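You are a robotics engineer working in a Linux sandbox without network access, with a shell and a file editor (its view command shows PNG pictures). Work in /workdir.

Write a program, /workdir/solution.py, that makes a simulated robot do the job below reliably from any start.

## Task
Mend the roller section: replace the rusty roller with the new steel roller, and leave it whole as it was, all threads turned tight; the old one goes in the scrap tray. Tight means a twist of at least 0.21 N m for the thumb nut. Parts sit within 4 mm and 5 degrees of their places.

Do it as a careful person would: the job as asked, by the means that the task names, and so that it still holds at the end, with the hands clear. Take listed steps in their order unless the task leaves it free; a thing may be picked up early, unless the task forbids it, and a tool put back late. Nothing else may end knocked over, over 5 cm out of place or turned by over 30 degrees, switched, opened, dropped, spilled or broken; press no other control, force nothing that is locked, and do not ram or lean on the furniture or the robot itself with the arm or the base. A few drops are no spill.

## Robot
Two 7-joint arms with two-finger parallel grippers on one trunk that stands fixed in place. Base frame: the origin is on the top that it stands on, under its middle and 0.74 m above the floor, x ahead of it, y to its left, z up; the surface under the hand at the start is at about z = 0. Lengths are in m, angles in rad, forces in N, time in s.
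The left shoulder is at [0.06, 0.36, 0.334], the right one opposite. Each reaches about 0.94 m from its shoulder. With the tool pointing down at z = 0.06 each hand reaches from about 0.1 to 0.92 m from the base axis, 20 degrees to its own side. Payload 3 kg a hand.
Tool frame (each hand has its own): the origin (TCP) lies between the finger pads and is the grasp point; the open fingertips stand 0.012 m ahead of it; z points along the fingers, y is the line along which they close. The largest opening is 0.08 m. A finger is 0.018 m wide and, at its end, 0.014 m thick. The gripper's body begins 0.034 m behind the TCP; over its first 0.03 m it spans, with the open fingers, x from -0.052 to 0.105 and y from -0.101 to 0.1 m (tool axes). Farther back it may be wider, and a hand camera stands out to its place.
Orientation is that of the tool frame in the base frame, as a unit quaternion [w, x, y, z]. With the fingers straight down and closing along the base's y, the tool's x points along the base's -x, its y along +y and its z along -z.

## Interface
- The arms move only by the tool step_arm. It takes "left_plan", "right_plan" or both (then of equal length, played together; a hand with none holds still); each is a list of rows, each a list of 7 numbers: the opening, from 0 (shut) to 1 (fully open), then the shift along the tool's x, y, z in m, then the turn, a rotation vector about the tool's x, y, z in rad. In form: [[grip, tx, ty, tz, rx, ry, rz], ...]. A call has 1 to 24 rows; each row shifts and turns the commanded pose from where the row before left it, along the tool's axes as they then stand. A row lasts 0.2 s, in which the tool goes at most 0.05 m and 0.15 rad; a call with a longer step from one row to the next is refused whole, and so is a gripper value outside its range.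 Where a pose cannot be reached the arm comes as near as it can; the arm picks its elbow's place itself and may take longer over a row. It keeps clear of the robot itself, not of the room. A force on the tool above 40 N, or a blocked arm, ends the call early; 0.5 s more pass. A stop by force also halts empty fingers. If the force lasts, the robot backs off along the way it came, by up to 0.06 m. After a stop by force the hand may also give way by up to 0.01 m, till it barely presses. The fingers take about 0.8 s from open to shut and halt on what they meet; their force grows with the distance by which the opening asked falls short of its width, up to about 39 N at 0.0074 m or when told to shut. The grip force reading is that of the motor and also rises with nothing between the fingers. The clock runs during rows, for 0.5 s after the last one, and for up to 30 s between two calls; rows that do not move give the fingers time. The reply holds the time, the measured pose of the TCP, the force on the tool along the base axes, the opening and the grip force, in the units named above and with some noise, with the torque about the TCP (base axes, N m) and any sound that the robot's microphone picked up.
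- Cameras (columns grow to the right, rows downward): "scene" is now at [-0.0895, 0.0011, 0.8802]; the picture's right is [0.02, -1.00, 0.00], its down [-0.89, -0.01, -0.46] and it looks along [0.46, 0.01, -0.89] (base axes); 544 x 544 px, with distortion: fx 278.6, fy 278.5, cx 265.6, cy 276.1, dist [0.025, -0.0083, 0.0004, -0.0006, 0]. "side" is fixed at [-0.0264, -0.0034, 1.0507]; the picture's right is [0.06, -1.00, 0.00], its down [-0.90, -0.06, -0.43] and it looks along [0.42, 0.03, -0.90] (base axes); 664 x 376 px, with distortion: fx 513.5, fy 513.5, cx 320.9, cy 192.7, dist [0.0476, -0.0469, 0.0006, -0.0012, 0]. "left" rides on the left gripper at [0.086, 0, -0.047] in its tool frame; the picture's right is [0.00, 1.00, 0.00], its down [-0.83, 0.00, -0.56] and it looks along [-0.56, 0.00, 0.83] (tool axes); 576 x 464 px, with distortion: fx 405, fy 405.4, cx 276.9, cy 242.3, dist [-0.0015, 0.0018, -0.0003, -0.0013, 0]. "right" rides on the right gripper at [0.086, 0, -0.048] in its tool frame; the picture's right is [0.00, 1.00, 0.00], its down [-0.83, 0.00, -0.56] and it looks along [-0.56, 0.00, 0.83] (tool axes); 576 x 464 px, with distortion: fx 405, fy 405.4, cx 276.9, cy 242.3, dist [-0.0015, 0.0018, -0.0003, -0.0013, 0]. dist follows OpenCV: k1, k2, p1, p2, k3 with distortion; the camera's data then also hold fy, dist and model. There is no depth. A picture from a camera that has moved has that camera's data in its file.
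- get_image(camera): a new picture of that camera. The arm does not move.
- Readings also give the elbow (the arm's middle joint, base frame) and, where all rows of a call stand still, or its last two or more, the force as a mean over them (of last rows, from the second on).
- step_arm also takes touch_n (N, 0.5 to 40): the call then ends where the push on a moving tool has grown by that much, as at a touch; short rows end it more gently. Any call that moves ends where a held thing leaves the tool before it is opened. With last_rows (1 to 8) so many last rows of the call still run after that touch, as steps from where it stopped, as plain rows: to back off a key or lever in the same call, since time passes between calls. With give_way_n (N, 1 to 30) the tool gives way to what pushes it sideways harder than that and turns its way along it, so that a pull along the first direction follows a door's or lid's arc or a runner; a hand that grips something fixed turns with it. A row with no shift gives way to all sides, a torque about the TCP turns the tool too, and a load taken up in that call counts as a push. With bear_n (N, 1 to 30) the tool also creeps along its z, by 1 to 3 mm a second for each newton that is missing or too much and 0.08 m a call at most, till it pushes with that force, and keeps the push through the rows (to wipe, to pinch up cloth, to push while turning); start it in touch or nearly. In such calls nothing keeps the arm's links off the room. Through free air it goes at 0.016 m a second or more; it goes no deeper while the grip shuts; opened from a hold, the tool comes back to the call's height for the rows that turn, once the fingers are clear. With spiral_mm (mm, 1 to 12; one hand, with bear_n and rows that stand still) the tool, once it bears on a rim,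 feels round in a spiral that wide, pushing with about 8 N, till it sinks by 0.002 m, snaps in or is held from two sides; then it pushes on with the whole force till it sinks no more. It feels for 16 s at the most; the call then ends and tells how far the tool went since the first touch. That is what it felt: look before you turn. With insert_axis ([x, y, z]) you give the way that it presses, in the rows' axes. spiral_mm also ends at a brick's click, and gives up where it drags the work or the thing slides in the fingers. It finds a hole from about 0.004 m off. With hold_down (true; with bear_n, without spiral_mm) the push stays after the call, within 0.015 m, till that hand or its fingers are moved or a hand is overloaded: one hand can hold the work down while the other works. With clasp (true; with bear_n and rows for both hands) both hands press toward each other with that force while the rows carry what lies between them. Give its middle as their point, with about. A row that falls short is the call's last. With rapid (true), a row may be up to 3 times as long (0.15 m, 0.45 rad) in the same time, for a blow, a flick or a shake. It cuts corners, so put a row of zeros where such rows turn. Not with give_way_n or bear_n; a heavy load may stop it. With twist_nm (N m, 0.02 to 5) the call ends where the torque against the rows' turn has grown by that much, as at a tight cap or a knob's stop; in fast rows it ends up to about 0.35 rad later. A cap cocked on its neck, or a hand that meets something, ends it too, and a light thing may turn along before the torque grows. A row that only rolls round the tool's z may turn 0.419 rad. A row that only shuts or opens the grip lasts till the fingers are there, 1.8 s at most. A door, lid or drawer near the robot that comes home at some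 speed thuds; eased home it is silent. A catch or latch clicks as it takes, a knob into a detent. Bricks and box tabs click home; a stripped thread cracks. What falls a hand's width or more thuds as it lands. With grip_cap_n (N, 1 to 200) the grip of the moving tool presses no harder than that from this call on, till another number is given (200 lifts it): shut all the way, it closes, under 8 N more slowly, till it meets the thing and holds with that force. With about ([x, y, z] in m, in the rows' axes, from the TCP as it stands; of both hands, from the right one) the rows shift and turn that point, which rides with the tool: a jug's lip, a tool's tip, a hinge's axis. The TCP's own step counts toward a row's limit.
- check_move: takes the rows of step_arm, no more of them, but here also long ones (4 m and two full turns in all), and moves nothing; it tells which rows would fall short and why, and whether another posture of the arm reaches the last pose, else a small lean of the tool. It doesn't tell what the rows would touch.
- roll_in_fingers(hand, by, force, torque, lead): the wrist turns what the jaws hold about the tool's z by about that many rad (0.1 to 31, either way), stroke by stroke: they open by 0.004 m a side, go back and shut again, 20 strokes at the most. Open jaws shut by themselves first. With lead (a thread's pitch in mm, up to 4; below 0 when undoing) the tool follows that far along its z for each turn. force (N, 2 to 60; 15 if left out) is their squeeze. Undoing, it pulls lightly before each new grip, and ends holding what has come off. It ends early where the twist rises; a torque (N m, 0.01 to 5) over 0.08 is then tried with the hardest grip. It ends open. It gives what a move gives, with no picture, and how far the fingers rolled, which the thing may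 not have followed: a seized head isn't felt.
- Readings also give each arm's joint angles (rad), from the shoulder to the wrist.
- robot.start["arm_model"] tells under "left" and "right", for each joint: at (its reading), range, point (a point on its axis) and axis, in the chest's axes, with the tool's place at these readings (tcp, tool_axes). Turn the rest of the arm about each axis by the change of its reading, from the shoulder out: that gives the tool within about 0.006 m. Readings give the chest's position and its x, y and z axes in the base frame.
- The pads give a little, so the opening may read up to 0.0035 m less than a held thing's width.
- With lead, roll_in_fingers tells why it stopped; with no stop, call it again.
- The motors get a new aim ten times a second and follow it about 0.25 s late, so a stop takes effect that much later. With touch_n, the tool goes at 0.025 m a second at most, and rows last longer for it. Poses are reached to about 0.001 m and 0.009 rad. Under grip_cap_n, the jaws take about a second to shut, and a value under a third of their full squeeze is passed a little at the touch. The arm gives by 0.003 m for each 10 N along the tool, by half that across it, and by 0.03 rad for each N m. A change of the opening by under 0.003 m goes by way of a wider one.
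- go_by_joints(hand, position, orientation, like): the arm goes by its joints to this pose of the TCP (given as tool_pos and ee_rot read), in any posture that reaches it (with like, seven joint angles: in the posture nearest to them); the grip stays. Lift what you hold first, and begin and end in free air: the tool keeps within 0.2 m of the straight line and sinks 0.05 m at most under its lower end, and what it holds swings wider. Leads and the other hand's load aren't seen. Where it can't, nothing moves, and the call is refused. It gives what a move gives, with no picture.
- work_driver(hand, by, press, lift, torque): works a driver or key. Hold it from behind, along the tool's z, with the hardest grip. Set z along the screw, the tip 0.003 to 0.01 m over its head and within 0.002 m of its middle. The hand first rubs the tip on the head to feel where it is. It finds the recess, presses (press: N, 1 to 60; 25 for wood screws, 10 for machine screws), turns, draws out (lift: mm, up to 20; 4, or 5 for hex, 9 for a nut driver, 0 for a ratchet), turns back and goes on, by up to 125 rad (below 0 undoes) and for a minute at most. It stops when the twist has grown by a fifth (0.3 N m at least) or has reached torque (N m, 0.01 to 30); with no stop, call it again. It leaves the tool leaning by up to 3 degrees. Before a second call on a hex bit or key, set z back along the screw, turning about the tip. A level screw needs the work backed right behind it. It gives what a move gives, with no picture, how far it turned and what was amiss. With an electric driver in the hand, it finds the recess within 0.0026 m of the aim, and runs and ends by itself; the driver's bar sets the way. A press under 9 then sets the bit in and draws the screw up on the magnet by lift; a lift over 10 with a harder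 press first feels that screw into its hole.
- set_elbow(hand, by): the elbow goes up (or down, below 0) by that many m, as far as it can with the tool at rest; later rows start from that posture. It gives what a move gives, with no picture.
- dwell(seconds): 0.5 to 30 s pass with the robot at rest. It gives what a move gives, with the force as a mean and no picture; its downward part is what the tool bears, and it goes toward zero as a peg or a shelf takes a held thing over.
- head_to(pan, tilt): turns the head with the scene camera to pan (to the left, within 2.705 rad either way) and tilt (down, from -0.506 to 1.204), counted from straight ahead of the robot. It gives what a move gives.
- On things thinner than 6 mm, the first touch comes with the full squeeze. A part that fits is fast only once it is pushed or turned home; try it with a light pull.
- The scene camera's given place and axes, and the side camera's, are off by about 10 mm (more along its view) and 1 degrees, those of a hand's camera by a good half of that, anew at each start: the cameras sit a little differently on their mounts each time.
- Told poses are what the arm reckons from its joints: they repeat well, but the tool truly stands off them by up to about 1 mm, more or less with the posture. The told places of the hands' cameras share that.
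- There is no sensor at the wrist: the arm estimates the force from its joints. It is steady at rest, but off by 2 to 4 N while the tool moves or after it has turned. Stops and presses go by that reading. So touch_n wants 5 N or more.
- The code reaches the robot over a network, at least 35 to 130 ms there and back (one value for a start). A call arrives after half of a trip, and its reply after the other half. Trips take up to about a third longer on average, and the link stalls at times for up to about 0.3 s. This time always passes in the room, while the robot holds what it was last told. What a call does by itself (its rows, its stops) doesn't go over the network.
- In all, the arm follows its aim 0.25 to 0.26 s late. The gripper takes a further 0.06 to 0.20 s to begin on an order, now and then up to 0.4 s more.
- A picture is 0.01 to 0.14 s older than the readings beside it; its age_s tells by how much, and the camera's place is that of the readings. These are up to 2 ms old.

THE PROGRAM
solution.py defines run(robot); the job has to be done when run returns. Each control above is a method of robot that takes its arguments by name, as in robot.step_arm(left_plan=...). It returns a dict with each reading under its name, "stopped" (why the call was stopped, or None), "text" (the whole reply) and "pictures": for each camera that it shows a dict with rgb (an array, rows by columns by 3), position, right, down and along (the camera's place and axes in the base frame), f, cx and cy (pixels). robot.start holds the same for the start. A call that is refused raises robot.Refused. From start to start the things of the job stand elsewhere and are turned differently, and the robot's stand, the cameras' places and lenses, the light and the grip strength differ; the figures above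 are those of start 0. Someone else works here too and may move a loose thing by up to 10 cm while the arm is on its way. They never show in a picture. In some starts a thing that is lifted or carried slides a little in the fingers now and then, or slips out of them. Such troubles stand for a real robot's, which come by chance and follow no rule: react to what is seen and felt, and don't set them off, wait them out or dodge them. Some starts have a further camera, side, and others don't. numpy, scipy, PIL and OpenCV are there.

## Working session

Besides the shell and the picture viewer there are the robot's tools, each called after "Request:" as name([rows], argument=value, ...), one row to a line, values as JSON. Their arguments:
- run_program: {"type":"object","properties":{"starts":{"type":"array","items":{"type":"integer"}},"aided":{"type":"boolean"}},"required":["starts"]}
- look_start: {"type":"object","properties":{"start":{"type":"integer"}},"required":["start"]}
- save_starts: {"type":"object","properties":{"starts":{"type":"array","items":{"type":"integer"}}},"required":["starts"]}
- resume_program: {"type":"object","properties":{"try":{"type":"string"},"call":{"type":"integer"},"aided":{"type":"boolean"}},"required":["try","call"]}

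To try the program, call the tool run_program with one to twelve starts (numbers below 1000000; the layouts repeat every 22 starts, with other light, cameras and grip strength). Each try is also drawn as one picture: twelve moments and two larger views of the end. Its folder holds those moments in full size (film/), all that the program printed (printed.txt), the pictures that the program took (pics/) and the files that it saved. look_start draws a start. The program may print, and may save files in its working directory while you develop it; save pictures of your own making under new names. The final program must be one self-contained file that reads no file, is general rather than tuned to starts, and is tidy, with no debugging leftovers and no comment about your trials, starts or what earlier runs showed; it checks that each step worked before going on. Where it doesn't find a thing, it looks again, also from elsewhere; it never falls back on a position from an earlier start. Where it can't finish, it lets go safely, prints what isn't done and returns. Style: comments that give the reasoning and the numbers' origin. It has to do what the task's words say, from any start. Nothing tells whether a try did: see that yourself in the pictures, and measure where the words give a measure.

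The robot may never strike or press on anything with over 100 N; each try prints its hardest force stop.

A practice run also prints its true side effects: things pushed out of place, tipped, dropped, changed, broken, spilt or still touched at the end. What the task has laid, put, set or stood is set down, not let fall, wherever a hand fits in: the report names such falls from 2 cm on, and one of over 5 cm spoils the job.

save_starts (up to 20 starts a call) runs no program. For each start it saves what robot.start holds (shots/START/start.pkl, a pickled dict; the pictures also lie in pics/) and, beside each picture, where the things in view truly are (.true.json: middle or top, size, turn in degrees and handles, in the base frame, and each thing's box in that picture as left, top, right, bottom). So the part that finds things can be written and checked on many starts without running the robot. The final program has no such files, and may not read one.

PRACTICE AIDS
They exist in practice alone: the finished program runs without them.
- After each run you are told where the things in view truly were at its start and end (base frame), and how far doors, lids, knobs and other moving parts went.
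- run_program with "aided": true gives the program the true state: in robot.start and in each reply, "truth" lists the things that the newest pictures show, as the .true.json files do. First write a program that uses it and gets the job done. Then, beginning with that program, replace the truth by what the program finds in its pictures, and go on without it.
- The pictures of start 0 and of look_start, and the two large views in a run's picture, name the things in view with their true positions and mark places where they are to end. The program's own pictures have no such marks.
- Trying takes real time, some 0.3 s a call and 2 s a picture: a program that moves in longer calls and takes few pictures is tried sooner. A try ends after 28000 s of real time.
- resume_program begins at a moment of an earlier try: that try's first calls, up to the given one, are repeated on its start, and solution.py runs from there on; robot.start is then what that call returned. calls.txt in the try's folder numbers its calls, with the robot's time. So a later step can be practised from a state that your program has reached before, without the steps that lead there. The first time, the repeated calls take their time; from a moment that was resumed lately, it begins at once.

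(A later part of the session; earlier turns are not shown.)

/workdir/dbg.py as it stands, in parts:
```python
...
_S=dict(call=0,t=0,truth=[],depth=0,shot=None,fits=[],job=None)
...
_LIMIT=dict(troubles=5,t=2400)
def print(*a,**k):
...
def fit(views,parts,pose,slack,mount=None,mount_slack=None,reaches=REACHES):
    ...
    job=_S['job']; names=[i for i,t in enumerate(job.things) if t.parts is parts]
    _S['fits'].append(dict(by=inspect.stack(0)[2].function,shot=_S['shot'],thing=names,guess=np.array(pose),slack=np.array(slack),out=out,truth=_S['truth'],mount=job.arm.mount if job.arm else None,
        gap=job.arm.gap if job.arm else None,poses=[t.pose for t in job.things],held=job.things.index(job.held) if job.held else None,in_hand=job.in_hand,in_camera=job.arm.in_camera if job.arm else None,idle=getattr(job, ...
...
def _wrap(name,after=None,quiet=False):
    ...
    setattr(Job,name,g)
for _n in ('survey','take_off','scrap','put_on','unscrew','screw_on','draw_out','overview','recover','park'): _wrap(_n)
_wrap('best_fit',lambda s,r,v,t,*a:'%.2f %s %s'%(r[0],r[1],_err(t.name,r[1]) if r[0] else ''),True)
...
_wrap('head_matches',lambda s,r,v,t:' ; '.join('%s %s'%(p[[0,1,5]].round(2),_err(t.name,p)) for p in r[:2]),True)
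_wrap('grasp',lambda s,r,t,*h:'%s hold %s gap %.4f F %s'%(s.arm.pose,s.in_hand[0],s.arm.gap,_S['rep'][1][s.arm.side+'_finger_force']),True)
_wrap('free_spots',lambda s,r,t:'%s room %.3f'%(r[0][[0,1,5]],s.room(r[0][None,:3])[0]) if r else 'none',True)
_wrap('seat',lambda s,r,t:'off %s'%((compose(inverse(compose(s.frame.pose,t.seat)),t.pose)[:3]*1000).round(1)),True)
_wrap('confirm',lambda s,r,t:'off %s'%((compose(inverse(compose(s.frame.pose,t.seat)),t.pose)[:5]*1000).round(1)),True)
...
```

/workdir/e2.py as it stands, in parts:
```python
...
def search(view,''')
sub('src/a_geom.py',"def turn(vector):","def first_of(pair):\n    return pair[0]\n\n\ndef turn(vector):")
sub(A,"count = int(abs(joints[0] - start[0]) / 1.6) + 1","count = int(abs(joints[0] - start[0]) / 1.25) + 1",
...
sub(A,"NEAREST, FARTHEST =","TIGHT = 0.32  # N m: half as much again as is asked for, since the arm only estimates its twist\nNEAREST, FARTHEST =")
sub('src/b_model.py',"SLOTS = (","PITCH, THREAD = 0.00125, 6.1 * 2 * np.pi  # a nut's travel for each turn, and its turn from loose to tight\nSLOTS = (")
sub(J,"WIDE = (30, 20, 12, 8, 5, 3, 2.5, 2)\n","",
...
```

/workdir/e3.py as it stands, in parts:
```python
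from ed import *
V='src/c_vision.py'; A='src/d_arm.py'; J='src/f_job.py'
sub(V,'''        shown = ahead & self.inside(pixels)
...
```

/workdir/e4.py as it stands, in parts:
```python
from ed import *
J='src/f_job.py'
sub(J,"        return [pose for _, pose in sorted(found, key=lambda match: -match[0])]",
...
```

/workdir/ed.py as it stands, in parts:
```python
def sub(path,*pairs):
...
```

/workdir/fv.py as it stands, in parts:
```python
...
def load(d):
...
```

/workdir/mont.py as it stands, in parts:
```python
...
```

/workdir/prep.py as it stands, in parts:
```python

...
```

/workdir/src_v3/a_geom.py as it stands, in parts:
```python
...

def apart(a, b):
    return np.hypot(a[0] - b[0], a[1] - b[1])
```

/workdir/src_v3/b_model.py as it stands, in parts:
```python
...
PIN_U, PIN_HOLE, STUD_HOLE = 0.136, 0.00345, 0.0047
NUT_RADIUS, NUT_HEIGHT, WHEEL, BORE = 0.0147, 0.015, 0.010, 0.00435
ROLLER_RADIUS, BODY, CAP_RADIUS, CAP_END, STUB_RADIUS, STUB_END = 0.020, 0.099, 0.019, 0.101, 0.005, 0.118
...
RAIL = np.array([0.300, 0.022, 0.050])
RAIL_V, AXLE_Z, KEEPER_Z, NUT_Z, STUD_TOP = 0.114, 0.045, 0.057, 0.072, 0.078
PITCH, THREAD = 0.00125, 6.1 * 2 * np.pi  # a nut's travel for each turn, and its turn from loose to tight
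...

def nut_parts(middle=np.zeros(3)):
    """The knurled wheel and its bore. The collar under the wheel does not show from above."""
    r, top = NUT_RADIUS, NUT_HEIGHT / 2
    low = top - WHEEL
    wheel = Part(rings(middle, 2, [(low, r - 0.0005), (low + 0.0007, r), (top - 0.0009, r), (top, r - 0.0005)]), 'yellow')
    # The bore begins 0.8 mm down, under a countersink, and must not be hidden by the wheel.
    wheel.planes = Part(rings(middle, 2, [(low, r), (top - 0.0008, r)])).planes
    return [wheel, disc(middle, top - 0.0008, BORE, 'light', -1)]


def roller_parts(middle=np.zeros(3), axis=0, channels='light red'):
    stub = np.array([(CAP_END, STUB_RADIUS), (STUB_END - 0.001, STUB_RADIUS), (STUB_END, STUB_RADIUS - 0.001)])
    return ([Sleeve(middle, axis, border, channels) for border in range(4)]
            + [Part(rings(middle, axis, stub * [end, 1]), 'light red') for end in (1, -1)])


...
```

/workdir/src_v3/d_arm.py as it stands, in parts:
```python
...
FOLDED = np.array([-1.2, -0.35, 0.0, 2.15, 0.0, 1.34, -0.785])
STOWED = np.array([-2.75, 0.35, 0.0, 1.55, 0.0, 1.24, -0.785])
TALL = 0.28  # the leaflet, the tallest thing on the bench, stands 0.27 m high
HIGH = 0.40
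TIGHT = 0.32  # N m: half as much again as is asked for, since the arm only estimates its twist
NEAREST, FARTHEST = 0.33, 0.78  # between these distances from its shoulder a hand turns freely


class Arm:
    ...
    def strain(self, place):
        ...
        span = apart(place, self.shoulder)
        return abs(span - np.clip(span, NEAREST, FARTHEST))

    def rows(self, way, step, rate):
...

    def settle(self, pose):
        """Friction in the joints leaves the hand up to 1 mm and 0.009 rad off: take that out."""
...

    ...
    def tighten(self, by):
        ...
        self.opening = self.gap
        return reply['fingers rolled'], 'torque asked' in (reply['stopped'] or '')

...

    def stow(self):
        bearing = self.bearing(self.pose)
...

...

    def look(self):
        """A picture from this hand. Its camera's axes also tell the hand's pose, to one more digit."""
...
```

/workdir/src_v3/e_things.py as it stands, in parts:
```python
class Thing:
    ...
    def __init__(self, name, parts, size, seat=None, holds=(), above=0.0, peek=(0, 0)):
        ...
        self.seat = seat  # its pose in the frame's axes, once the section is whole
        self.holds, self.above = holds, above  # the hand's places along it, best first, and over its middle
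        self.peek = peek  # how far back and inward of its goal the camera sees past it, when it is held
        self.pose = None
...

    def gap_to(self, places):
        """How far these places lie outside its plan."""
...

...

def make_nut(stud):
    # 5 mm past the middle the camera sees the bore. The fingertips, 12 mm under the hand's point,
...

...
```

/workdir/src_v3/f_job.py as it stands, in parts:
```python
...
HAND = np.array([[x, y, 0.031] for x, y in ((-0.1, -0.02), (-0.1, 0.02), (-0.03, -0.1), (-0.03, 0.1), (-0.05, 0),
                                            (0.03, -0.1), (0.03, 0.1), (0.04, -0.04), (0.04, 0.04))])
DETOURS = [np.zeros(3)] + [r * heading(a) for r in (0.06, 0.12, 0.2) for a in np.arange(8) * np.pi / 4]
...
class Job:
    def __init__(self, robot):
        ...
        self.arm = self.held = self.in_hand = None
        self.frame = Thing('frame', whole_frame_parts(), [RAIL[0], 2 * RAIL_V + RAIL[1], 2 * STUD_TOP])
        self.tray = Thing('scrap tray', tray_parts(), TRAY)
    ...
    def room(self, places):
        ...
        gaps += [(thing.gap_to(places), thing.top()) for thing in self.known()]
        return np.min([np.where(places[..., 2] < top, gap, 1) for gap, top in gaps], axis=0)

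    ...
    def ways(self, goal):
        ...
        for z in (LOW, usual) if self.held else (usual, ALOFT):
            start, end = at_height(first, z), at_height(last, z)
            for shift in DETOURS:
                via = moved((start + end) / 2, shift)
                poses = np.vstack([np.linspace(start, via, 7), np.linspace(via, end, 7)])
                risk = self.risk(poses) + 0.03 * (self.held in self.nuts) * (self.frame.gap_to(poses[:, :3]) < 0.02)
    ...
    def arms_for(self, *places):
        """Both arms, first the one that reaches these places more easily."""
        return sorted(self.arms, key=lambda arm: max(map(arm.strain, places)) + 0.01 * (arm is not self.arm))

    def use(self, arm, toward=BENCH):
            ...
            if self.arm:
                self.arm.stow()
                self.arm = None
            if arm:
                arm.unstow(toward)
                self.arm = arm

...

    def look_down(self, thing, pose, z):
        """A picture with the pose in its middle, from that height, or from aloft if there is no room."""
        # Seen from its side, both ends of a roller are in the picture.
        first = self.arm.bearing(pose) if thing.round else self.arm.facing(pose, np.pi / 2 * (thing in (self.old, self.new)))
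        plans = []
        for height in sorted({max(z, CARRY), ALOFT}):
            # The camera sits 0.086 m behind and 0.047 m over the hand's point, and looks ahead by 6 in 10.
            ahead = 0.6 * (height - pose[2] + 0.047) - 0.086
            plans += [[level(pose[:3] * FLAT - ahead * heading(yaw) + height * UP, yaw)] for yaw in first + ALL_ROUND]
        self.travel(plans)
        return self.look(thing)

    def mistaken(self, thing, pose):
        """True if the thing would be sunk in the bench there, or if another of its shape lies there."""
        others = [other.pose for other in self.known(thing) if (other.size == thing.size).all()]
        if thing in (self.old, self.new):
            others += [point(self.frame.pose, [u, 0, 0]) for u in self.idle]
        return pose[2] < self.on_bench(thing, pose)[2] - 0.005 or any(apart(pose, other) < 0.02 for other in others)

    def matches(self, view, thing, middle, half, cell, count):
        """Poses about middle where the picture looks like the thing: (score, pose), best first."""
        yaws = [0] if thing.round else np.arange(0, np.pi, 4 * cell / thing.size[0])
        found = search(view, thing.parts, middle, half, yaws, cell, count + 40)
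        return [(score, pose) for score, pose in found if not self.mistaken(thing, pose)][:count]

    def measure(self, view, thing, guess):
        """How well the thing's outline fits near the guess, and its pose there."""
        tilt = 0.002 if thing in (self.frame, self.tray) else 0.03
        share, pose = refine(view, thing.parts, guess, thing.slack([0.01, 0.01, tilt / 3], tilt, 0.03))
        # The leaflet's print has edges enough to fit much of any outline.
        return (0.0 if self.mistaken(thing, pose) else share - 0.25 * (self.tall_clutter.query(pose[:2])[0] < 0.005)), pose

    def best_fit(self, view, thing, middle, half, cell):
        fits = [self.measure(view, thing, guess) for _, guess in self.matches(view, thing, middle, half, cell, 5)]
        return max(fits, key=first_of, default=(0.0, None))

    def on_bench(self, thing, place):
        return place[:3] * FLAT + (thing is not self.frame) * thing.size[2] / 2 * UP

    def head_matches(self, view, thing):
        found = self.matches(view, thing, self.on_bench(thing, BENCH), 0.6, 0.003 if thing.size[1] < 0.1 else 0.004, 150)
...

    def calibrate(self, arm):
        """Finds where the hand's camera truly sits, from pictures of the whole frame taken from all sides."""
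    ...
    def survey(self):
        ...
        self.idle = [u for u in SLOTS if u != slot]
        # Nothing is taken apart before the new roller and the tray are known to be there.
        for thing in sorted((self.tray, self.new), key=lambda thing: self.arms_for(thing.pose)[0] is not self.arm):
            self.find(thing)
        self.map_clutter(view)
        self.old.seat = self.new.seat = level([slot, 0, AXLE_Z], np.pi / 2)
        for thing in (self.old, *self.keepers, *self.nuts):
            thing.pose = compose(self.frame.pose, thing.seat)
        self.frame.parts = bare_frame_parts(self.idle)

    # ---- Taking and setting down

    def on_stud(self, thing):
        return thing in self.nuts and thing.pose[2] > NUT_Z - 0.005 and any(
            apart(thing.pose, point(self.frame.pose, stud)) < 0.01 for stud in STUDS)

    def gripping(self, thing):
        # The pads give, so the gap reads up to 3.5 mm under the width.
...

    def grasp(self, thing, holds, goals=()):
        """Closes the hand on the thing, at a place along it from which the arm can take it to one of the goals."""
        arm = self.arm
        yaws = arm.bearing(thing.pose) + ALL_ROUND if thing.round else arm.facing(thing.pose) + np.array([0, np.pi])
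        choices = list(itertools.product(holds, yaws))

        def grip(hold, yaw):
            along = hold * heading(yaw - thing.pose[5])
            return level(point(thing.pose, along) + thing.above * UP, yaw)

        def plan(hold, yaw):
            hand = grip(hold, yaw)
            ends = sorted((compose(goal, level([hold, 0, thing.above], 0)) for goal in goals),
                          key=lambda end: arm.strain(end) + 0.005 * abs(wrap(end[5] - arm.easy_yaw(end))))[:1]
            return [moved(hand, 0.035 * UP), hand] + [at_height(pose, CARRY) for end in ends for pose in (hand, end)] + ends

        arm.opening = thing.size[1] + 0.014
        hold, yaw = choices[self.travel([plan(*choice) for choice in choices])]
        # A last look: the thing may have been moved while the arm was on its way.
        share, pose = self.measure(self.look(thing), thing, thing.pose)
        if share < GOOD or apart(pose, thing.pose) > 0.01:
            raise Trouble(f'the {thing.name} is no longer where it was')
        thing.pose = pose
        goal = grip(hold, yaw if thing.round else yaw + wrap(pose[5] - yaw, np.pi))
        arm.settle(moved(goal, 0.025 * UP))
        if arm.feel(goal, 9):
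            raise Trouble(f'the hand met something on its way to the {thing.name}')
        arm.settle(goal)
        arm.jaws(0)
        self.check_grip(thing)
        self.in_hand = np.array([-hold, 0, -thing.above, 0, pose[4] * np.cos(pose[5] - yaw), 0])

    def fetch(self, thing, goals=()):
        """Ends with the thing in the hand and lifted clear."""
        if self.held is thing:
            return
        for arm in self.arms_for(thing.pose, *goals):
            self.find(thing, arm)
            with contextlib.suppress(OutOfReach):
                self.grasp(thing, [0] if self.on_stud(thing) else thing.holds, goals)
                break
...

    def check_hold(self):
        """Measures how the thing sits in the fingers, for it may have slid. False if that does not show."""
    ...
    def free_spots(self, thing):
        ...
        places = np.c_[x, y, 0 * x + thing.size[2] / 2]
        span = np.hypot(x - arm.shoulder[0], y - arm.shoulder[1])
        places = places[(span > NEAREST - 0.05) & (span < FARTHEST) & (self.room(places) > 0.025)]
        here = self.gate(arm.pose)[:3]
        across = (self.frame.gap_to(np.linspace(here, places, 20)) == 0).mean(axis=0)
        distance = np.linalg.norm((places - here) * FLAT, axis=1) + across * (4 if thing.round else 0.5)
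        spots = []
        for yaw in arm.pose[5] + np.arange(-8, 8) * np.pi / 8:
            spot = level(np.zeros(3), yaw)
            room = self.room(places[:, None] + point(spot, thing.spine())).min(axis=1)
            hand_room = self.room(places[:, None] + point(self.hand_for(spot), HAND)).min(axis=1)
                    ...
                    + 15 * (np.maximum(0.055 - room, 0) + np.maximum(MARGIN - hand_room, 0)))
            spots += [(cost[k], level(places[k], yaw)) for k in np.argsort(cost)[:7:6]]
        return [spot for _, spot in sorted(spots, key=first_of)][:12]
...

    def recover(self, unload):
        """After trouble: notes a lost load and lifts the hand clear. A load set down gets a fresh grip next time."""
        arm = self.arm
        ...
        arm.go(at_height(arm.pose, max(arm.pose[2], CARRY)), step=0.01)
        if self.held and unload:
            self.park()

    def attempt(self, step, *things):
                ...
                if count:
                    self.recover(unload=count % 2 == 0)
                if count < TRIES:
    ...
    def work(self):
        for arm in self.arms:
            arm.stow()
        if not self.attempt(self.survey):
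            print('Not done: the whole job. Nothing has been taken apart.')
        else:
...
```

```bash
cd /workdir; cat ed.py; cat > t28.py <<'EOF'
from fv import *
# collar size from the pictures of the nut on its head
ims=[]
for d,call in (('020_start144',593),('020_start144',622),('020_start144',583),('020_start144',580)):
    F=[f for f in load('runs/'+d) if f['shot'][0]==call and f['name'].startswith('nut')]
    f=max(F,key=lambda f:f['out'][2]); v=view_of(f); tr,tilt=truth_of(f,f['name'],f['out'][0]); tr[3]=np.pi
    top=NUT_HEIGHT/2; R=0.0075
    parts=nut_parts()+[Part(rings(np.zeros(3),2,[(-top+0.0008,R),(top-WHEEL,R)])),disc(np.zeros(3),-top+0.0008,BORE,'light',-1)]
    s,p=refine(v,parts,tr,[0.01,0.01,0.01,0.03,0.03,0]); up=tr.copy(); up[3]=0; s2,p2=refine(v,parts,up,[0.01,0.01,0.01,0.03,0.03,0])
    print(call,round(s,2),((p-tr)*1000).round(1),per(v,parts,p),'| upright',round(s2,2),((p2-up)*1000).round(1))
    sc=4; im=draw(v,parts,p,sc)
    for q in v.project(point(p,rings(np.zeros(3),2,[(-top,R-0.0005),(top-WHEEL,R)])))[0]: cv2.circle(im,tuple(((q+.5)*sc).astype(int)),1,(255,255,255),-1)
    crop=200; c=np.clip((v.project(tr[None,:3])[0][0]*sc).astype(int),crop,np.array(im.shape[1::-1])-crop); im=im[c[1]-crop:c[1]+crop,c[0]-crop:c[0]+crop].copy()
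    ims.append(im)
cv2.imwrite('v/a.png',np.hstack(ims[1:])[...,::-1])
EOF
python3 t28.py
```

```text
def sub(path,*pairs):
    s=open(path).read()
    for a,b in zip(pairs[::2],pairs[1::2]):
        assert s.count(a)==1,(path,s.count(a),a)
        s=s.replace(a,b)
    open(path,'w').write(s)
def between(path,a,b,new):
    s=open(path).read(); i=s.index(a); j=s.index(b,i+1) if b else len(s)
    open(path,'w').write(s[:i]+new+s[j:])
593 0.75 [-0.2  0.7 -0.6 -0.3 -4.1  0. ] 0:24/27 3:9/16 | upright 0.75 [-0.3  0.2 -5.1  1.3  0.7  0. ]
622 0.7 [-0.2  1.4 -0.8  0.4 -5.1  0. ] 0:24/28 3:8/16 | upright 0.59 [-0.4  0.9 -5.2  2.3  1.4 -0. ]
583 0.86 [ 0.6  0.  -1.  -0.7  1.3  0. ] 0:9/12 3:8/8 | upright 0.74 [ 0.8  0.2 -0.7 -0.2 -0.  -0. ]
580 0.87 [ 0.3  0.6 -1.7 -0.8  0.8 -0. ] 0:15/19 3:8/8 | upright 0.68 [ 0.3 -1.3 -2.4 -0.2  0.4  0. ]
```

View /workdir/v/a.png

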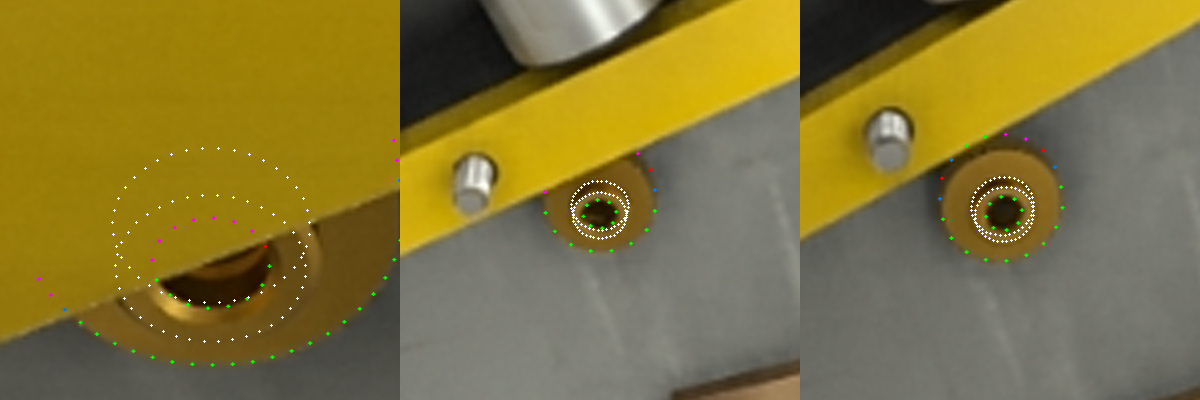

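```bash
cd /workdir; cat > e5.py <<'EOF'
from ed import *
sub('src/a_geom.py',"    return np.hypot(a[0] - b[0], a[1] - b[1])","    return np.hypot(a[..., 0] - b[..., 0], a[..., 1] - b[..., 1])")
sub('src/b_model.py',"NUT_RADIUS, NUT_HEIGHT, WHEEL, BORE = 0.0147, 0.015, 0.010, 0.00435","NUT_RADIUS, NUT_HEIGHT, WHEEL, COLLAR, BORE = 0.0147, 0.015, 0.010, 0.008, 0.00435")
between('src/b_model.py','def nut_parts','def roller_parts','''def nut_parts(middle=np.zeros(3)):
    """The knurled wheel, the collar under it, and both mouths of the bore."""
    r, top = NUT_RADIUS, NUT_HEIGHT / 2
    low = top - WHEEL
    wheel = Part(rings(middle, 2, [(low, r - 0.0005), (low + 0.0007, r), (top - 0.0009, r), (top, r - 0.0005)]), 'yellow')
    # The bore begins 0.8 mm in, under a countersink, and must not be hidden by the face round it.
    mouth = top - 0.0008
    wheel.planes = Part(rings(middle, 2, [(low, r), (mouth, r)])).planes
    collar = Part(rings(middle, 2, [(-mouth, COLLAR), (low, COLLAR)]))
    return [wheel, collar] + [disc(middle, face * mouth, BORE, 'light', -1) for face in (1, -1)]


''')
# ---- arm
sub('src/d_arm.py',
"STOWED = np.array([-2.75, 0.35, 0.0, 1.55, 0.0, 1.24, -0.785])\n",
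"""STOWED = np.array([-2.75, 0.35, 0.0, 1.55, 0.0, 1.24, -0.785])
# Facing, the hands point at each other from 0.2 m apart, 0.42 m over the bench.
FACING = np.array([0.22, -0.32, -0.06, 2.58, 1.67, 1.43, 0.08])
""",
"NEAREST, FARTHEST = 0.33, 0.78  # between these distances from its shoulder a hand turns freely\n",
"""# Distances from the shoulder between which an upright hand can work. Nearer than EASY the upper arm stands
# straight up, two of its axes fall in line, and the hand may wander as it turns.
NEAREST, EASY, FARTHEST = 0.33, 0.45, 0.78
""",
"""        return abs(span - np.clip(span, NEAREST, FARTHEST))
""","""        return abs(span - np.clip(span, NEAREST, FARTHEST)) + 0.2 * np.maximum(EASY - span, 0)

    def drawn_in(self, pose):
        \"\"\"The nearest pose that is in reach even from high up, where the reach is 3 cm shorter.\"\"\"
        return moved(pose, -max(apart(pose, self.shoulder) - FARTHEST + 0.03, 0) * heading(self.bearing(pose)))
""",
"    def settle(self, pose):","""    def shift(self, by):
        \"\"\"Moves straight, whichever way the hand points.\"\"\"
        if stopped := self.play(self.rows([moved(self.pose, by)], 0.01, 0.1)):
            raise Trouble(f'the {self.side} arm {stopped}')

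    def settle(self, pose):""")
between('src/d_arm.py','    def stow(self):','    def look(self):','''    def rise(self):
        bearing = self.bearing(self.pose)
        high = level(self.shoulder * FLAT + EASY * heading(bearing) + HIGH * UP, bearing)
        self.play(self.rows([self.drawn_in(at_height(self.pose, max(self.pose[2], TALL + 0.02))), high], 0.045, 0.14))

    def face(self, place):
        self.swing(np.r_[np.clip(-self.sign * self.bearing(place), -1.2, 1.2), FOLDED[1:]])

    def stow(self):
        self.swing(FOLDED)
        self.swing(STOWED)

''')
# ---- things
sub('src/e_things.py',
"        self.holds, self.above = holds, above  # the hand's places along it, best first, and over its middle\n",
"        self.above = above  # the hand's height over its middle\n        self.holds = [self.hold(along) for along in holds]  # best first\n",
"    def gap_to(self, places):","""    def hold(self, along):
        return level([along, 0, self.above], 0)

    def gap_to(self, places):""",
"def make_nut(stud):","""# For a nut that lies by a rail: the hand leans 0.6 rad away, so its camera passes 3 cm over the keeper,
# while its body stays 15 mm and its fingertips 1.5 mm over the bench.
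LEANING = compose(np.array([0, 0, 0, 0, 0.6, 0]), level(0.011 * UP, 0))


def make_nut(stud):""")
# ---- job
J='src/f_job.py'
sub(J,"""(0.04, -0.04), (0.04, 0.04))])""","""(0.04, -0.04), (0.04, 0.04), (0.052, 0))])""",
"2 * RAIL_V + RAIL[1], 2 * STUD_TOP])","2 * RAIL_V + RAIL[1], 2 * FRAME_TOP])",
"""        return np.min([np.where(places[..., 2] < top""","""        gaps += [(np.maximum(apart(places, stud) - 0.005, 0), STUD_TOP) for stud in point(self.frame.pose, STUDS)]
        return np.min([np.where(places[..., 2] < top""",
"""            start, end = at_height(first, z), at_height(last, z)
""","""            start, end = at_height(first, z), at_height(last, z)
            if z > CARRY + 0.05:
                start, end = self.arm.drawn_in(start), self.arm.drawn_in(end)
""",
"+ 0.01 * (arm is not self.arm))","+ 0.004 * (arm is not self.arm))",
"""                self.arm.stow()
                self.arm = None
            if arm:
                arm.unstow(toward)
""","""                self.arm.rise()
                self.arm.stow()
                self.arm = None
            if arm:
                arm.swing(FOLDED)
                arm.face(toward)
""",
"""        for arm in self.arms:
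            arm.stow()
""","""        for arm in self.arms:
            arm.rise()
            arm.stow()
""")
sub('src/b_model.py',"RAIL_V, AXLE_Z, KEEPER_Z, NUT_Z, STUD_TOP = 0.114, 0.045, 0.057, 0.072, 0.078","RAIL_V, AXLE_Z, KEEPER_Z, FRAME_TOP, NUT_Z, STUD_TOP = 0.114, 0.045, 0.057, 0.065, 0.072, 0.078")
between(J,'    def look_down(self','    def best_fit(','''    def look_down(self, thing, pose, z):
        """A picture with the pose in its middle, from that height, or from aloft if there is no room."""
        # Seen from its side, both ends of a roller are in the picture.
        first = self.arm.facing(pose, np.pi / 2 * (thing in (self.old, self.new)))
        if thing.round:
            # Seen from outside the frame, a nut cannot hide behind a rail.
            inward = (self.frame.pose - pose)[:2]
            first = np.arctan2(*inward[::-1]) if self.frame.gap_to(pose[:3]) > 0 else self.arm.bearing(pose)
        plans = []
        for height in sorted({max(z, CARRY), ALOFT}):
            # The camera sits 0.086 m behind and 0.047 m over the hand's point, and looks ahead by 6 in 10.
            ahead = 0.6 * (height - pose[2] + 0.047) - 0.086
            plans += [[self.arm.drawn_in(level(pose[:3] * FLAT - ahead * heading(yaw) + height * UP, yaw))]
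                      for yaw in first + ALL_ROUND]
        self.travel(plans)
        return self.look(thing)

    def mistaken(self, view, thing, pose):
        """True if the thing would be sunk in the bench there, or if a known part of much its shape shows there."""
        if thing in (self.frame, self.tray):
            return False
        others = [other.pose for other in self.known(thing, self.frame, self.tray) if other.round == thing.round]
        others += [compose(self.frame.pose, level([u, 0, AXLE_Z], np.pi / 2)) for u in self.idle if not thing.round]
        for other in others:
            # One picture tells little of depth, so the pose slides along the line of sight to the other's height.
            sight = pose[:3] - view.eye
            along, across, _ = point(inverse(other), view.eye + sight * (other[2] - view.eye[2]) / sight[2])
            alike = thing.round or abs(wrap(pose[5] - other[5], np.pi)) < 0.15
            if alike and abs(along) < thing.size[0] / 2 and abs(across) < 0.015:
                return True
        return pose[2] < self.on_bench(thing, pose)[2] - 0.005

    def matches(self, view, thing, middle, half, cell, count):
        """Poses about middle where the picture looks like the thing: (score, pose), best first."""
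        yaws = [0] if thing.round else np.arange(0, np.pi, 4 * cell / thing.size[0])
        found = search(view, thing.parts, middle, half, yaws, cell, count + 40)
        return [(score, pose) for score, pose in found if not self.mistaken(view, thing, pose)][:count]

    def measure(self, view, thing, guess):
        """How well the thing's outline fits near the guess, and its pose there. A nut may lie on its head."""
        tilt = 0.002 if thing in (self.frame, self.tray) else 0.03
        slack = thing.slack([0.01, 0.01, tilt / 3], tilt, 0.03)
        share, pose = refine(view, thing.parts, guess, slack)
        if thing.round and share < 0.9 and not self.on_stud(thing, guess):
            overturned = np.r_[guess[:3], wrap(guess[3] + np.pi), guess[4:]]
            share, pose = max((share, pose), refine(view, thing.parts, overturned, slack), key=first_of)
        if self.mistaken(view, thing, pose):
            return 0.0, pose
        # The leaflet's print has edges enough to fit much of any outline.
        return share - 0.15 * (self.tall_clutter.query(pose[:2])[0] < 0.005), pose

''')
sub(J,"""        # Nothing is taken apart before the new roller and the tray are known to be there.
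        for thing in sorted((self.tray, self.new), key=lambda thing: self.arms_for(thing.pose)[0] is not self.arm):
            self.find(thing)
        self.map_clutter(view)
        self.old.seat = self.new.seat = level([slot, 0, AXLE_Z], np.pi / 2)
        for thing in (self.old, *self.keepers, *self.nuts):
            thing.pose = compose(self.frame.pose, thing.seat)
        self.frame.parts = bare_frame_parts(self.idle)
""","""        self.old.seat = self.new.seat = level([slot, 0, AXLE_Z], np.pi / 2)
        for thing in (self.old, *self.keepers, *self.nuts):
            thing.pose = compose(self.frame.pose, thing.seat)
        # Nothing is taken apart before the new roller and the tray are known to be there.
        for thing in sorted((self.tray, self.new), key=lambda thing: self.arms_for(thing.pose)[0] is not self.arm):
            self.find(thing)
        self.map_clutter(view)
        self.frame.parts = bare_frame_parts(self.idle)
""")
between(J,'    def on_stud(self','    def gripping(','''    def on_stud(self, thing, pose):
        return thing.round and pose[2] > NUT_Z - 0.005 and apart(pose, point(self.frame.pose, STUDS)).min() < 0.01

''')
between(J,'    def grasp(self','    def check_hold(','''    def grasp(self, thing, holds, goals=()):
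        """Closes the hand on the thing, with a hold from which the arm can take it to one of the goals."""
        arm = self.arm
        yaws = arm.facing(thing.pose) + np.array([0, np.pi])
        if thing.round:
            # Square to the frame, the hand comes closest to a rail.
            yaws = arm.bearing(thing.pose) + wrap(self.frame.pose[5] - arm.bearing(thing.pose), np.pi / 4) + ALL_ROUND

        def grip(hold, yaw):
            slope = thing.pose[4] * np.cos(thing.pose[5] - yaw)
            return moved(compose(level(thing.pose[:3], yaw), hold), -slope * hold[0] * UP)

        def plan(hold, yaw):
            hand = grip(hold, yaw)
            ends = sorted((compose(goal, hold) for goal in goals),
                          key=lambda end: arm.strain(end) + 0.005 * abs(wrap(end[5] - arm.easy_yaw(end))))[:1]
            return [moved(hand, 0.035 * UP), hand] + [at_height(pose, CARRY) for end in ends for pose in (hand, end)] + ends

        choices = [choice for choice in itertools.product(holds, yaws)
                   if not thing.round or self.hand_room([grip(*choice)])[0] > 0.004]
        arm.opening = thing.size[1] + 0.014
        hold, yaw = choices[self.travel([plan(*choice) for choice in choices])]
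        # A last look: the thing may have been moved while the arm was on its way.
        share, pose = self.measure(self.look(thing), thing, thing.pose)
        if share < GOOD or apart(pose, thing.pose) > 0.01:
            raise Trouble(f'the {thing.name} is no longer where it was')
        if not thing.round:
            yaw += wrap(pose[5] - yaw, np.pi)
        thing.pose = np.r_[pose[:2], max(pose[2], thing.size[2] / 2), np.pi * overturned(pose), pose[4] * np.cos(pose[5] - yaw), yaw]
        goal = grip(hold, yaw)
        arm.settle(moved(goal, 0.025 * UP))
        if arm.feel(goal, 9) and arm.pose[2] > goal[2] + 0.002:
            raise Trouble(f'the hand met something on its way to the {thing.name}')
        arm.settle(goal)
        arm.jaws(0)
        self.check_grip(thing)
        self.in_hand = compose(inverse(goal), thing.pose)

    def lift(self, thing):
        if self.on_stud(thing, thing.pose):
            self.unscrew(thing)
        # 15 N is four times a roller's weight.
        if self.arm.feel(moved(self.arm.pose, 0.02 * UP), 15, step=0.005):
            raise Trouble(f'the {thing.name} is stuck')
        self.held = thing
        self.arm.go(at_height(self.arm.pose, max(self.arm.pose[2], LOW if self.arm.pose[2] < 0.04 else CARRY)), step=0.01)
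        self.check_grip(thing)

    def pick_up(self, thing, goals):
        """Lifts the thing, or else brings it to where it can be lifted."""
        for arm in self.arms_for(thing.pose, *goals):
            before = thing.pose
            self.find(thing, arm)
            if self.frame.gap_to(before[:3]) == 0 and apart(before, thing.pose) > 0.005:
                # It may have moved with the frame.
                thing.pose = before
                self.find(self.frame, arm)
                self.find(thing, arm)
            self.use(arm, thing.pose)
            with contextlib.suppress(OutOfReach):
                self.grasp(thing, [thing.hold(0)] if self.on_stud(thing, thing.pose) else thing.holds, goals)
                return self.lift(thing)
            with contextlib.suppress(OutOfReach):
                if thing.round and not self.on_stud(thing, thing.pose):
                    self.grasp(thing, [LEANING])
                    self.lift(thing)
                    return self.park()
                if thing is self.new:
                    return self.draw_out(thing)
        raise Trouble(f'neither arm reaches the {thing.name}')

    def fetch(self, thing, goals=()):
        """Ends with the thing right side up in an upright hand, and lifted clear."""
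        for _ in range(4):
            if self.held is not thing:
                self.pick_up(thing, goals)
            if self.held and abs(self.in_hand[4]) > 0.3:
                self.park()
            elif self.held and overturned(self.in_hand):
                self.turn_over(thing)
                self.park()
            elif self.held:
                return
        raise Trouble(f'the {thing.name} cannot be brought into the hand')

    def draw_out(self, roller):
        """Where the hand reaches only an end of the roller, it slides the roller that way and lets go."""
        self.grasp(roller, [roller.hold(along) for along in (-0.065, -0.08, -0.09)])
        shift = (0.04 - self.in_hand[0]) * heading(self.arm.pose[5])
        self.arm.go(moved(self.arm.pose, shift + 0.001 * UP), step=0.004)
        roller.pose = moved(roller.pose, shift)
        self.let_go(roller)

    def turn_over(self, nut):
        """A nut that fell on its head is passed to the other hand, which takes it from the far side."""
        giver, taker = sorted(self.arms, key=lambda arm: arm is not self.arm)
        giver.rise()
        giver.swing(FACING)
        self.check_grip(nut)
        # The two pairs of fingers cross at a right angle.
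        taker.swing(FOLDED)
        taker.swing(FACING - np.r_[np.zeros(6), np.pi / 2])
        try:
            taker.jaws(nut.size[1] + 0.014)
            for back in (0.04, 0.04, 0, 0):
                taker.shift(point(giver.pose, self.in_hand[:3] - (nut.above + back) * UP) - taker.pose[:3])
            taker.jaws(0)
            if taker.gap > nut.size[1] - 0.004:
                self.arm, self.in_hand = taker, inverse(nut.hold(0))
        finally:
            free = giver if self.arm is taker else taker
            free.jaws(nut.size[1] + 0.014)
            free.shift(0.08 * rotation(free.pose)[:, 2])
            free.stow()
            self.arm.face(BENCH)
        self.check_grip(nut)

''')
sub('src/a_geom.py',"def apart(a, b):","""def overturned(pose):
    return np.cos(pose[3]) < 0


def apart(a, b):""")
sub(J,"""            overturned = np.r_[guess[:3], wrap(guess[3] + np.pi), guess[4:]]
            share, pose = max((share, pose), refine(view, thing.parts, overturned, slack), key=first_of)""",
"""            other_way = np.r_[guess[:3], wrap(guess[3] + np.pi), guess[4:]]
            share, pose = max((share, pose), refine(view, thing.parts, other_way, slack), key=first_of)""",
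"""        span = np.hypot(x - arm.shoulder[0], y - arm.shoulder[1])
        places = places[(span > NEAREST - 0.05) & (span < FARTHEST) & (self.room(places) > 0.025)]
""","""        places = places[(arm.strain(places) < 0.025) & (self.room(places) > 0.025)]
""",
"""        distance = np.linalg.norm((places - here) * FLAT, axis=1) + across * (4 if thing.round else 0.5)
""","""        # The arm that will put the thing back must reach it too.
        strain = arm.strain(places) + self.arms_for(point(self.frame.pose, thing.seat[:3]))[0].strain(places)
        distance = apart(places, here) + across * (4 if thing.round else 0.5) + 4 * strain
""",
"""            spot = level(np.zeros(3), yaw)
""","""            spot = np.r_[0, 0, 0, np.pi * overturned(self.in_hand), 0, yaw]
""",
"spots += [(cost[k], level(places[k], yaw))","spots += [(cost[k], moved(spot, places[k]))",
"""        if self.held and unload:
            self.park()
""","""        if afresh:
            if self.held:
                self.park()
            self.use(None)
""",
'''    def recover(self, unload):
        """After trouble: notes a lost load and lifts the hand clear. A load set down gets a fresh grip next time."""''',
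'''    def recover(self, afresh):
        """After trouble: notes a lost load and lifts the hand clear. Afresh, the next try has a new grip and posture."""''',
"self.recover(unload=count % 2 == 0)","self.recover(afresh=count % 2 == 0)")
sub('src/d_arm.py',"""        return reply['fingers rolled'], 'torque asked' in (reply['stopped'] or '')""",
"""        stopped = reply['stopped'] or ''
        if 'force on the tool' in stopped or 'nothing' in stopped:
            raise Trouble(f'the nut does not turn: {stopped}')
        return reply['fingers rolled'], 'torque asked' in stopped""")
EOF
python3 e5.py && ./mk.sh dbg.py; grep -n "def find" -A22 src/f_job.py
```

```text
1475 solution.py
220:    def find(self, thing, arm=None):
221-        for lead in self.leads(thing):
222-            self.use(arm or self.arms_for(lead)[0], lead)
223-            for _ in range(2):
224-                try:
225-                    view = self.look_down(thing, lead, lead[2] + 0.06 + 0.4 * thing.size[0])
226-                except OutOfReach:
227-                    break
228-                share, pose = self.measure(view, thing, lead)
229-                if share < 0.8:
230-                    share, pose = max((share, pose), self.best_fit(view, thing, lead[:3], 0.12, 0.002), key=first_of)
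231-                if share > GOOD and apart(pose, lead) < 0.04:
232-                    return self.place(thing, pose)
233-                if share < 0.5:
234-                    break
235-                lead = pose
236-        raise Trouble(f'the {thing.name} was not found')
237-
238-    def place(self, thing, pose):
239-        """Notes where the thing is. What lies in the frame or the tray has moved with it."""
240-        if thing in (self.frame, self.tray) and thing.pose is not None:
241-            pose = np.r_[pose[:5], thing.pose[5] + wrap(pose[5] - thing.pose[5], np.pi)]
242-            for other in self.known(self.frame, self.tray):
```

```bash
cd /workdir; cat > e6.py <<'EOF'
from ed import *
J='src/f_job.py'
sub(J,"""            # Seen from outside the frame, a nut cannot hide behind a rail.
            inward = (self.frame.pose - pose)[:2]
            first = np.arctan2(*inward[::-1]) if self.frame.gap_to(pose[:3]) > 0 else self.arm.bearing(pose)
""","""            first = self.arm.bearing(pose)
            if self.frame.gap_to(pose[:3]) > 0 and apart(pose, self.arm.shoulder) < FARTHEST:
                # Seen from outside the frame, a nut cannot hide behind a rail.
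                first = np.arctan2(*(self.frame.pose - pose)[1::-1])
""",
"""        giver.swing(FACING)
        self.check_grip(nut)
        # The two pairs of fingers cross at a right angle.
        taker.swing(FOLDED)
        taker.swing(FACING - np.r_[np.zeros(6), np.pi / 2])
        try:
""","""        try:
            giver.swing(FACING)
            self.check_grip(nut)
            self.check_hold()
            # The two pairs of fingers cross at a right angle.
            taker.swing(FOLDED)
            taker.swing(FACING - np.r_[np.zeros(6), np.pi / 2])
""",
"""            self.arm.face(BENCH)
        self.check_grip(nut)
""","""            self.arm.face(BENCH)
        self.check_grip(nut)
""")
sub('dbg.py',"'draw_out','overview','recover','park'): _wrap(_n)","'draw_out','overview','recover','park','turn_over'): _wrap(_n)",
"""_wrap('grasp',lambda s,r,t,*h:'%s hold %s gap %.4f F %s'%(s.arm.pose,s.in_hand[0],s.arm.gap,_S['rep'][1][s.arm.side+'_finger_force']),True)""",
"""_wrap('grasp',lambda s,r,t,*h:'%s in %s gap %.4f F %s q %s'%(s.arm.pose,s.in_hand.round(3),s.arm.gap,_S['rep'][1][s.arm.side+'_finger_force'],s.arm.joints.round(1)),True)""",
"""_wrap('seat',lambda s,r,t:'off %s'%((compose(inverse(compose(s.frame.pose,t.seat)),t.pose)[:3]*1000).round(1)),True)""",
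"""_wrap('seat',lambda s,r,t:'off %s q %s'%((compose(inverse(compose(s.frame.pose,t.seat)),t.pose)[:3]*1000).round(1),s.arm.joints.round(1)),True)""",
"mount=job.arm.mount if job.arm else None,","mount=job.arm.mount if job.arm else None,side=job.arm.side if job.arm else None,")
EOF
python3 e6.py; cat > res.py <<'EOF'
"""res.py RUN CALL ARM 'step:thing,...' [extra.py] : builds solution.py that goes on from that call"""
from off import *
import base64,subprocess
d='runs/'+sys.argv[1]; call=int(sys.argv[2]); side=sys.argv[3]
F=load(d); job,view,L=job_for(d)
cam=lambda f:f['shot'][1]
mounts={}
for f in F:
    if f['idle'] and f['mount'] is not None and cam(f)!='scene': mounts[cam(f)]=f['mount']
for f in F:
    if f['by']=='calibrate' or not f['idle']:
        if cam(f)!='scene' and cam(f) not in mounts or (f['by']!='measure' and np.abs(f['out'][1]).sum()>0): mounts[cam(f)]=f['out'][1]
first=next(f for f in F if all(p is not None for p in f['poses']) and f['by']!='calibrate' and f['name'].startswith('nut'))
for t,p in zip(job.things,first['poses']): t.pose=p
job.map_clutter(view)
f=next((f for f in F if f['shot'][0]>call),F[-1])
st=dict(poses=f['poses'],held=f['held'],in_hand=f['in_hand'],idle=f['idle'],mounts=mounts,low=job.low_clutter.data.astype(np.float16),tall=job.tall_clutter.data.astype(np.float16),side=side,steps=sys.argv[4],call=call)
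import zlib
code='''
import base64,zlib
_ST=pickle.loads(zlib.decompress(base64.b64decode(%r)))
_NM=['frame','tray','old','new','nut0','nut1','keeper0','keeper1']
def _restore(self):
    for t,p in zip(self.things,_ST['poses']): t.pose=p
    self.idle=_ST['idle']; self.held=None if _ST['held'] is None else self.things[_ST['held']]; self.in_hand=_ST['in_hand']
    self.low_clutter,self.tall_clutter=cKDTree(_ST['low'].astype(float)),cKDTree(_ST['tall'].astype(float))
    for a in self.arms:
        a.mount=_ST['mounts'][a.side]
        if a.side==_ST['side']:
            self.arm=a
            if self.held: a.opening=0
    self.old.seat=self.new.seat=level([[u for u in SLOTS if u not in self.idle][0],0,AXLE_Z],np.pi/2); self.frame.parts=bare_frame_parts(self.idle)
def _work(self):
    _restore(self)
    for s in _ST['steps'].split(','):
        a,b=s.split(':')
        if not self.attempt(getattr(self,a),self.things[_NM.index(b)]): print('Not done',s); break
    self.use(None)
Job.work=_work
_run2=run
def run(robot):
    prep(robot); _S['call']=_ST['call']+2; _S['t0']=robot.start['t']; _LIMIT['t']=robot.start['t']+2500; _run2(robot)
'''%base64.b64encode(zlib.compress(pickle.dumps(st)))
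open('/tmp/res_part.py','w').write(code)
print(subprocess.run(['./mk.sh','dbg.py','prep.py','/tmp/res_part.py']+sys.argv[5:],capture_output=True,text=True))
print({k:v.round(4) for k,v in mounts.items()},f['held'],[p.round(3) for p in f['poses']])
EOF
python3 res.py 020_start144 576 right put_on:nut1; grep calibrate runs/020_start144/log.txt | cut -c1-140
```

```text
CompletedProcess(args=['./mk.sh', 'dbg.py', 'prep.py', '/tmp/res_part.py'], returncode=0, stdout='1508 solution.py\n', stderr='')
{'left': array([-0.0031, -0.0015,  0.0011,  0.0109,  0.0075,  0.0053]), 'right': array([ 0.0017,  0.0069, -0.0092,  0.0033, -0.0014, -0.0073])} None [array([ 0.313,  0.15 , -0.   ,  0.   , -0.001,  0.16 ]), array([ 0.266, -0.164,  0.019,  0.   , -0.   ,  1.568]), array([ 0.266, -0.164,  0.023,  0.002,  0.005,  1.567]), array([ 0.276,  0.144,  0.045, -0.004,  0.002,  1.73 ]), array([ 0.33 ,  0.038,  0.072,  0.003, -0.004,  0.16 ]), array([ 0.34 ,  0.351,  0.008,  0.   ,  0.   , -1.162]), array([0.331, 0.037, 0.058, 0.001, 0.004, 0.16 ]), array([0.295, 0.262, 0.057, 0.   , 0.001, 0.16 ])]
[  34    89]   calibrate right share 0.95 mount [ 0.0017  0.0069 -0.0092  0.0033 -0.0014 -0.0073] frame [ 0.3113  0.15   -0.0001 -0.0001 -0.
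[  62   152]   calibrate left share 0.94 mount [-0.0031 -0.0015  0.0011  0.0109  0.0075  0.0053] frame [ 0.3117  0.15    0.      0.0002 -0.0
```

Request:
resume_program(try="020_start144", call=576, aided=true)

```text
start 144: the program ran to its end; ended at 1150 s after 4 calls; force stops 0; side effects: none; picture: runs/024_start144/film.png
truly, at the start (base frame, m): roller section frame middle [0.311, 0.15, 0.039], turned -80.0 degrees; steel roller middle [0.2, 0.131, 0.045], turned -80.0 degrees; steel roller middle [0.422, 0.457, 0.02], turned 115.0 degrees; steel roller middle [0.348, 0.156, 0.045], turned -80.0 degrees; steel roller middle [0.422, 0.168, 0.045], turned -80.0 degrees; yellow keeper bar middle [0.292, 0.262, 0.057], turned -80.0 degrees; yellow keeper bar middle [0.33, 0.037, 0.057], turned -80.0 degrees; thumb nut middle [0.292, 0.262, 0.072], turned -80.0 degrees; thumb nut middle [0.33, 0.037, 0.072], turned -80.0 degrees; rusty roller middle [0.274, 0.143, 0.045], turned -80.0 degrees; scrap tray top [0.265, -0.165, 0.004], turned -90.0 degrees; tool box lid middle [0.689, 0.62, 0.167], turned to -0.0 degrees (shut 0.0, open 105.0); leaflet middle [0.681, 0.056, 0.133], turned -89.0 degrees; tool box middle [0.69, 0.62, 0.062], turned -92.0 degrees; roller cradle middle [0.25, 0.46, 0.01], turned -90.0 degrees; scrap tray middle [0.265, -0.165, 0.02], turned -90.0 degrees
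truly, at the end (base frame, m): roller section frame middle [0.311, 0.149, 0.039], turned -80.0 degrees; steel roller middle [0.2, 0.131, 0.045], turned -80.0 degrees; steel roller middle [0.275, 0.143, 0.045], turned -80.0 degrees; steel roller middle [0.348, 0.156, 0.045], turned -80.0 degrees; steel roller middle [0.422, 0.168, 0.045], turned -80.0 degrees; yellow keeper bar middle [0.292, 0.262, 0.057], turned -81.0 degrees; yellow keeper bar middle [0.33, 0.037, 0.057], turned -80.0 degrees; thumb nut middle [0.279, 0.309, 0.008], turned -121.0 degrees; thumb nut middle [0.33, 0.037, 0.072], turned 82.0 degrees; rusty roller middle [0.266, -0.164, 0.024], turned 90.0 degrees; scrap tray top [0.265, -0.165, 0.004], turned -90.0 degrees; roller cradle middle [0.25, 0.46, 0.01], turned -90.0 degrees
truly, parts that move: tool box lid turns from 0 (shut) to 105 (open) degrees: -0 at the start, -0 to -0 on the way, -0 at the end
[ 580  1150] Not done: ABORT
[ 580  1150] END cpu 0
```

```bash
cd /workdir; sed -i "s/_S\['t0'\]=robot.start\['t'\];/_S['t0']=_S['t']=robot.start['t'];/" res.py; python3 res.py 020_start144 576 right put_on:nut1 >/dev/null
```

```text
(no output)
```

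Request:
resume_program(try="020_start144", call=576, aided=true)

```text
start 144: the program ran to its end; ended at 1512 s after 182 calls; force stops 0; side effects: none; picture: runs/025_start144/film.png
truly, at the start (base frame, m): roller section frame middle [0.311, 0.15, 0.039], turned -80.0 degrees; steel roller middle [0.2, 0.131, 0.045], turned -80.0 degrees; steel roller middle [0.422, 0.457, 0.02], turned 115.0 degrees; steel roller middle [0.348, 0.156, 0.045], turned -80.0 degrees; steel roller middle [0.422, 0.168, 0.045], turned -80.0 degrees; yellow keeper bar middle [0.292, 0.262, 0.057], turned -80.0 degrees; yellow keeper bar middle [0.33, 0.037, 0.057], turned -80.0 degrees; thumb nut middle [0.292, 0.262, 0.072], turned -80.0 degrees; thumb nut middle [0.33, 0.037, 0.072], turned -80.0 degrees; rusty roller middle [0.274, 0.143, 0.045], turned -80.0 degrees; scrap tray top [0.265, -0.165, 0.004], turned -90.0 degrees; tool box lid middle [0.689, 0.62, 0.167], turned to -0.0 degrees (shut 0.0, open 105.0); leaflet middle [0.681, 0.056, 0.133], turned -89.0 degrees; tool box middle [0.69, 0.62, 0.062], turned -92.0 degrees; roller cradle middle [0.25, 0.46, 0.01], turned -90.0 degrees; scrap tray middle [0.265, -0.165, 0.02], turned -90.0 degrees
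truly, at the end (base frame, m): roller section frame middle [0.311, 0.149, 0.039], turned -80.0 degrees; steel roller middle [0.2, 0.131, 0.045], turned -80.0 degrees; steel roller middle [0.275, 0.143, 0.045], turned -80.0 degrees; steel roller middle [0.348, 0.156, 0.045], turned -80.0 degrees; steel roller middle [0.422, 0.168, 0.045], turned -80.0 degrees; yellow keeper bar middle [0.292, 0.262, 0.057], turned -81.0 degrees; yellow keeper bar middle [0.33, 0.037, 0.057], turned -80.0 degrees; thumb nut middle [0.279, 0.309, 0.008], turned -121.0 degrees; thumb nut middle [0.33, 0.037, 0.072], turned 82.0 degrees; rusty roller middle [0.266, -0.164, 0.024], turned 90.0 degrees; scrap tray top [0.265, -0.165, 0.004], turned -90.0 degrees; roller cradle middle [0.25, 0.46, 0.01], turned -90.0 degrees; tool box lid middle [0.689, 0.62, 0.167], turned to -0.0 degrees (shut 0.0, open 105.0)
truly, parts that move: tool box lid turns from 0 (shut) to 105 (open) degrees: -0 at the start, -0 to -0 on the way, -0 at the end
[ 605  1193] Trouble: neither arm reaches the thumb nut.
[ 636  1256] Trouble: neither arm reaches the thumb nut.
[ 667  1319] Trouble: neither arm reaches the thumb nut.
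[ 727  1448] Trouble: neither arm reaches the thumb nut.
[ 758  1512] Trouble: neither arm reaches the thumb nut.
[ 758  1512] Not done: ABORT
[ 758  1512] END cpu 15
```

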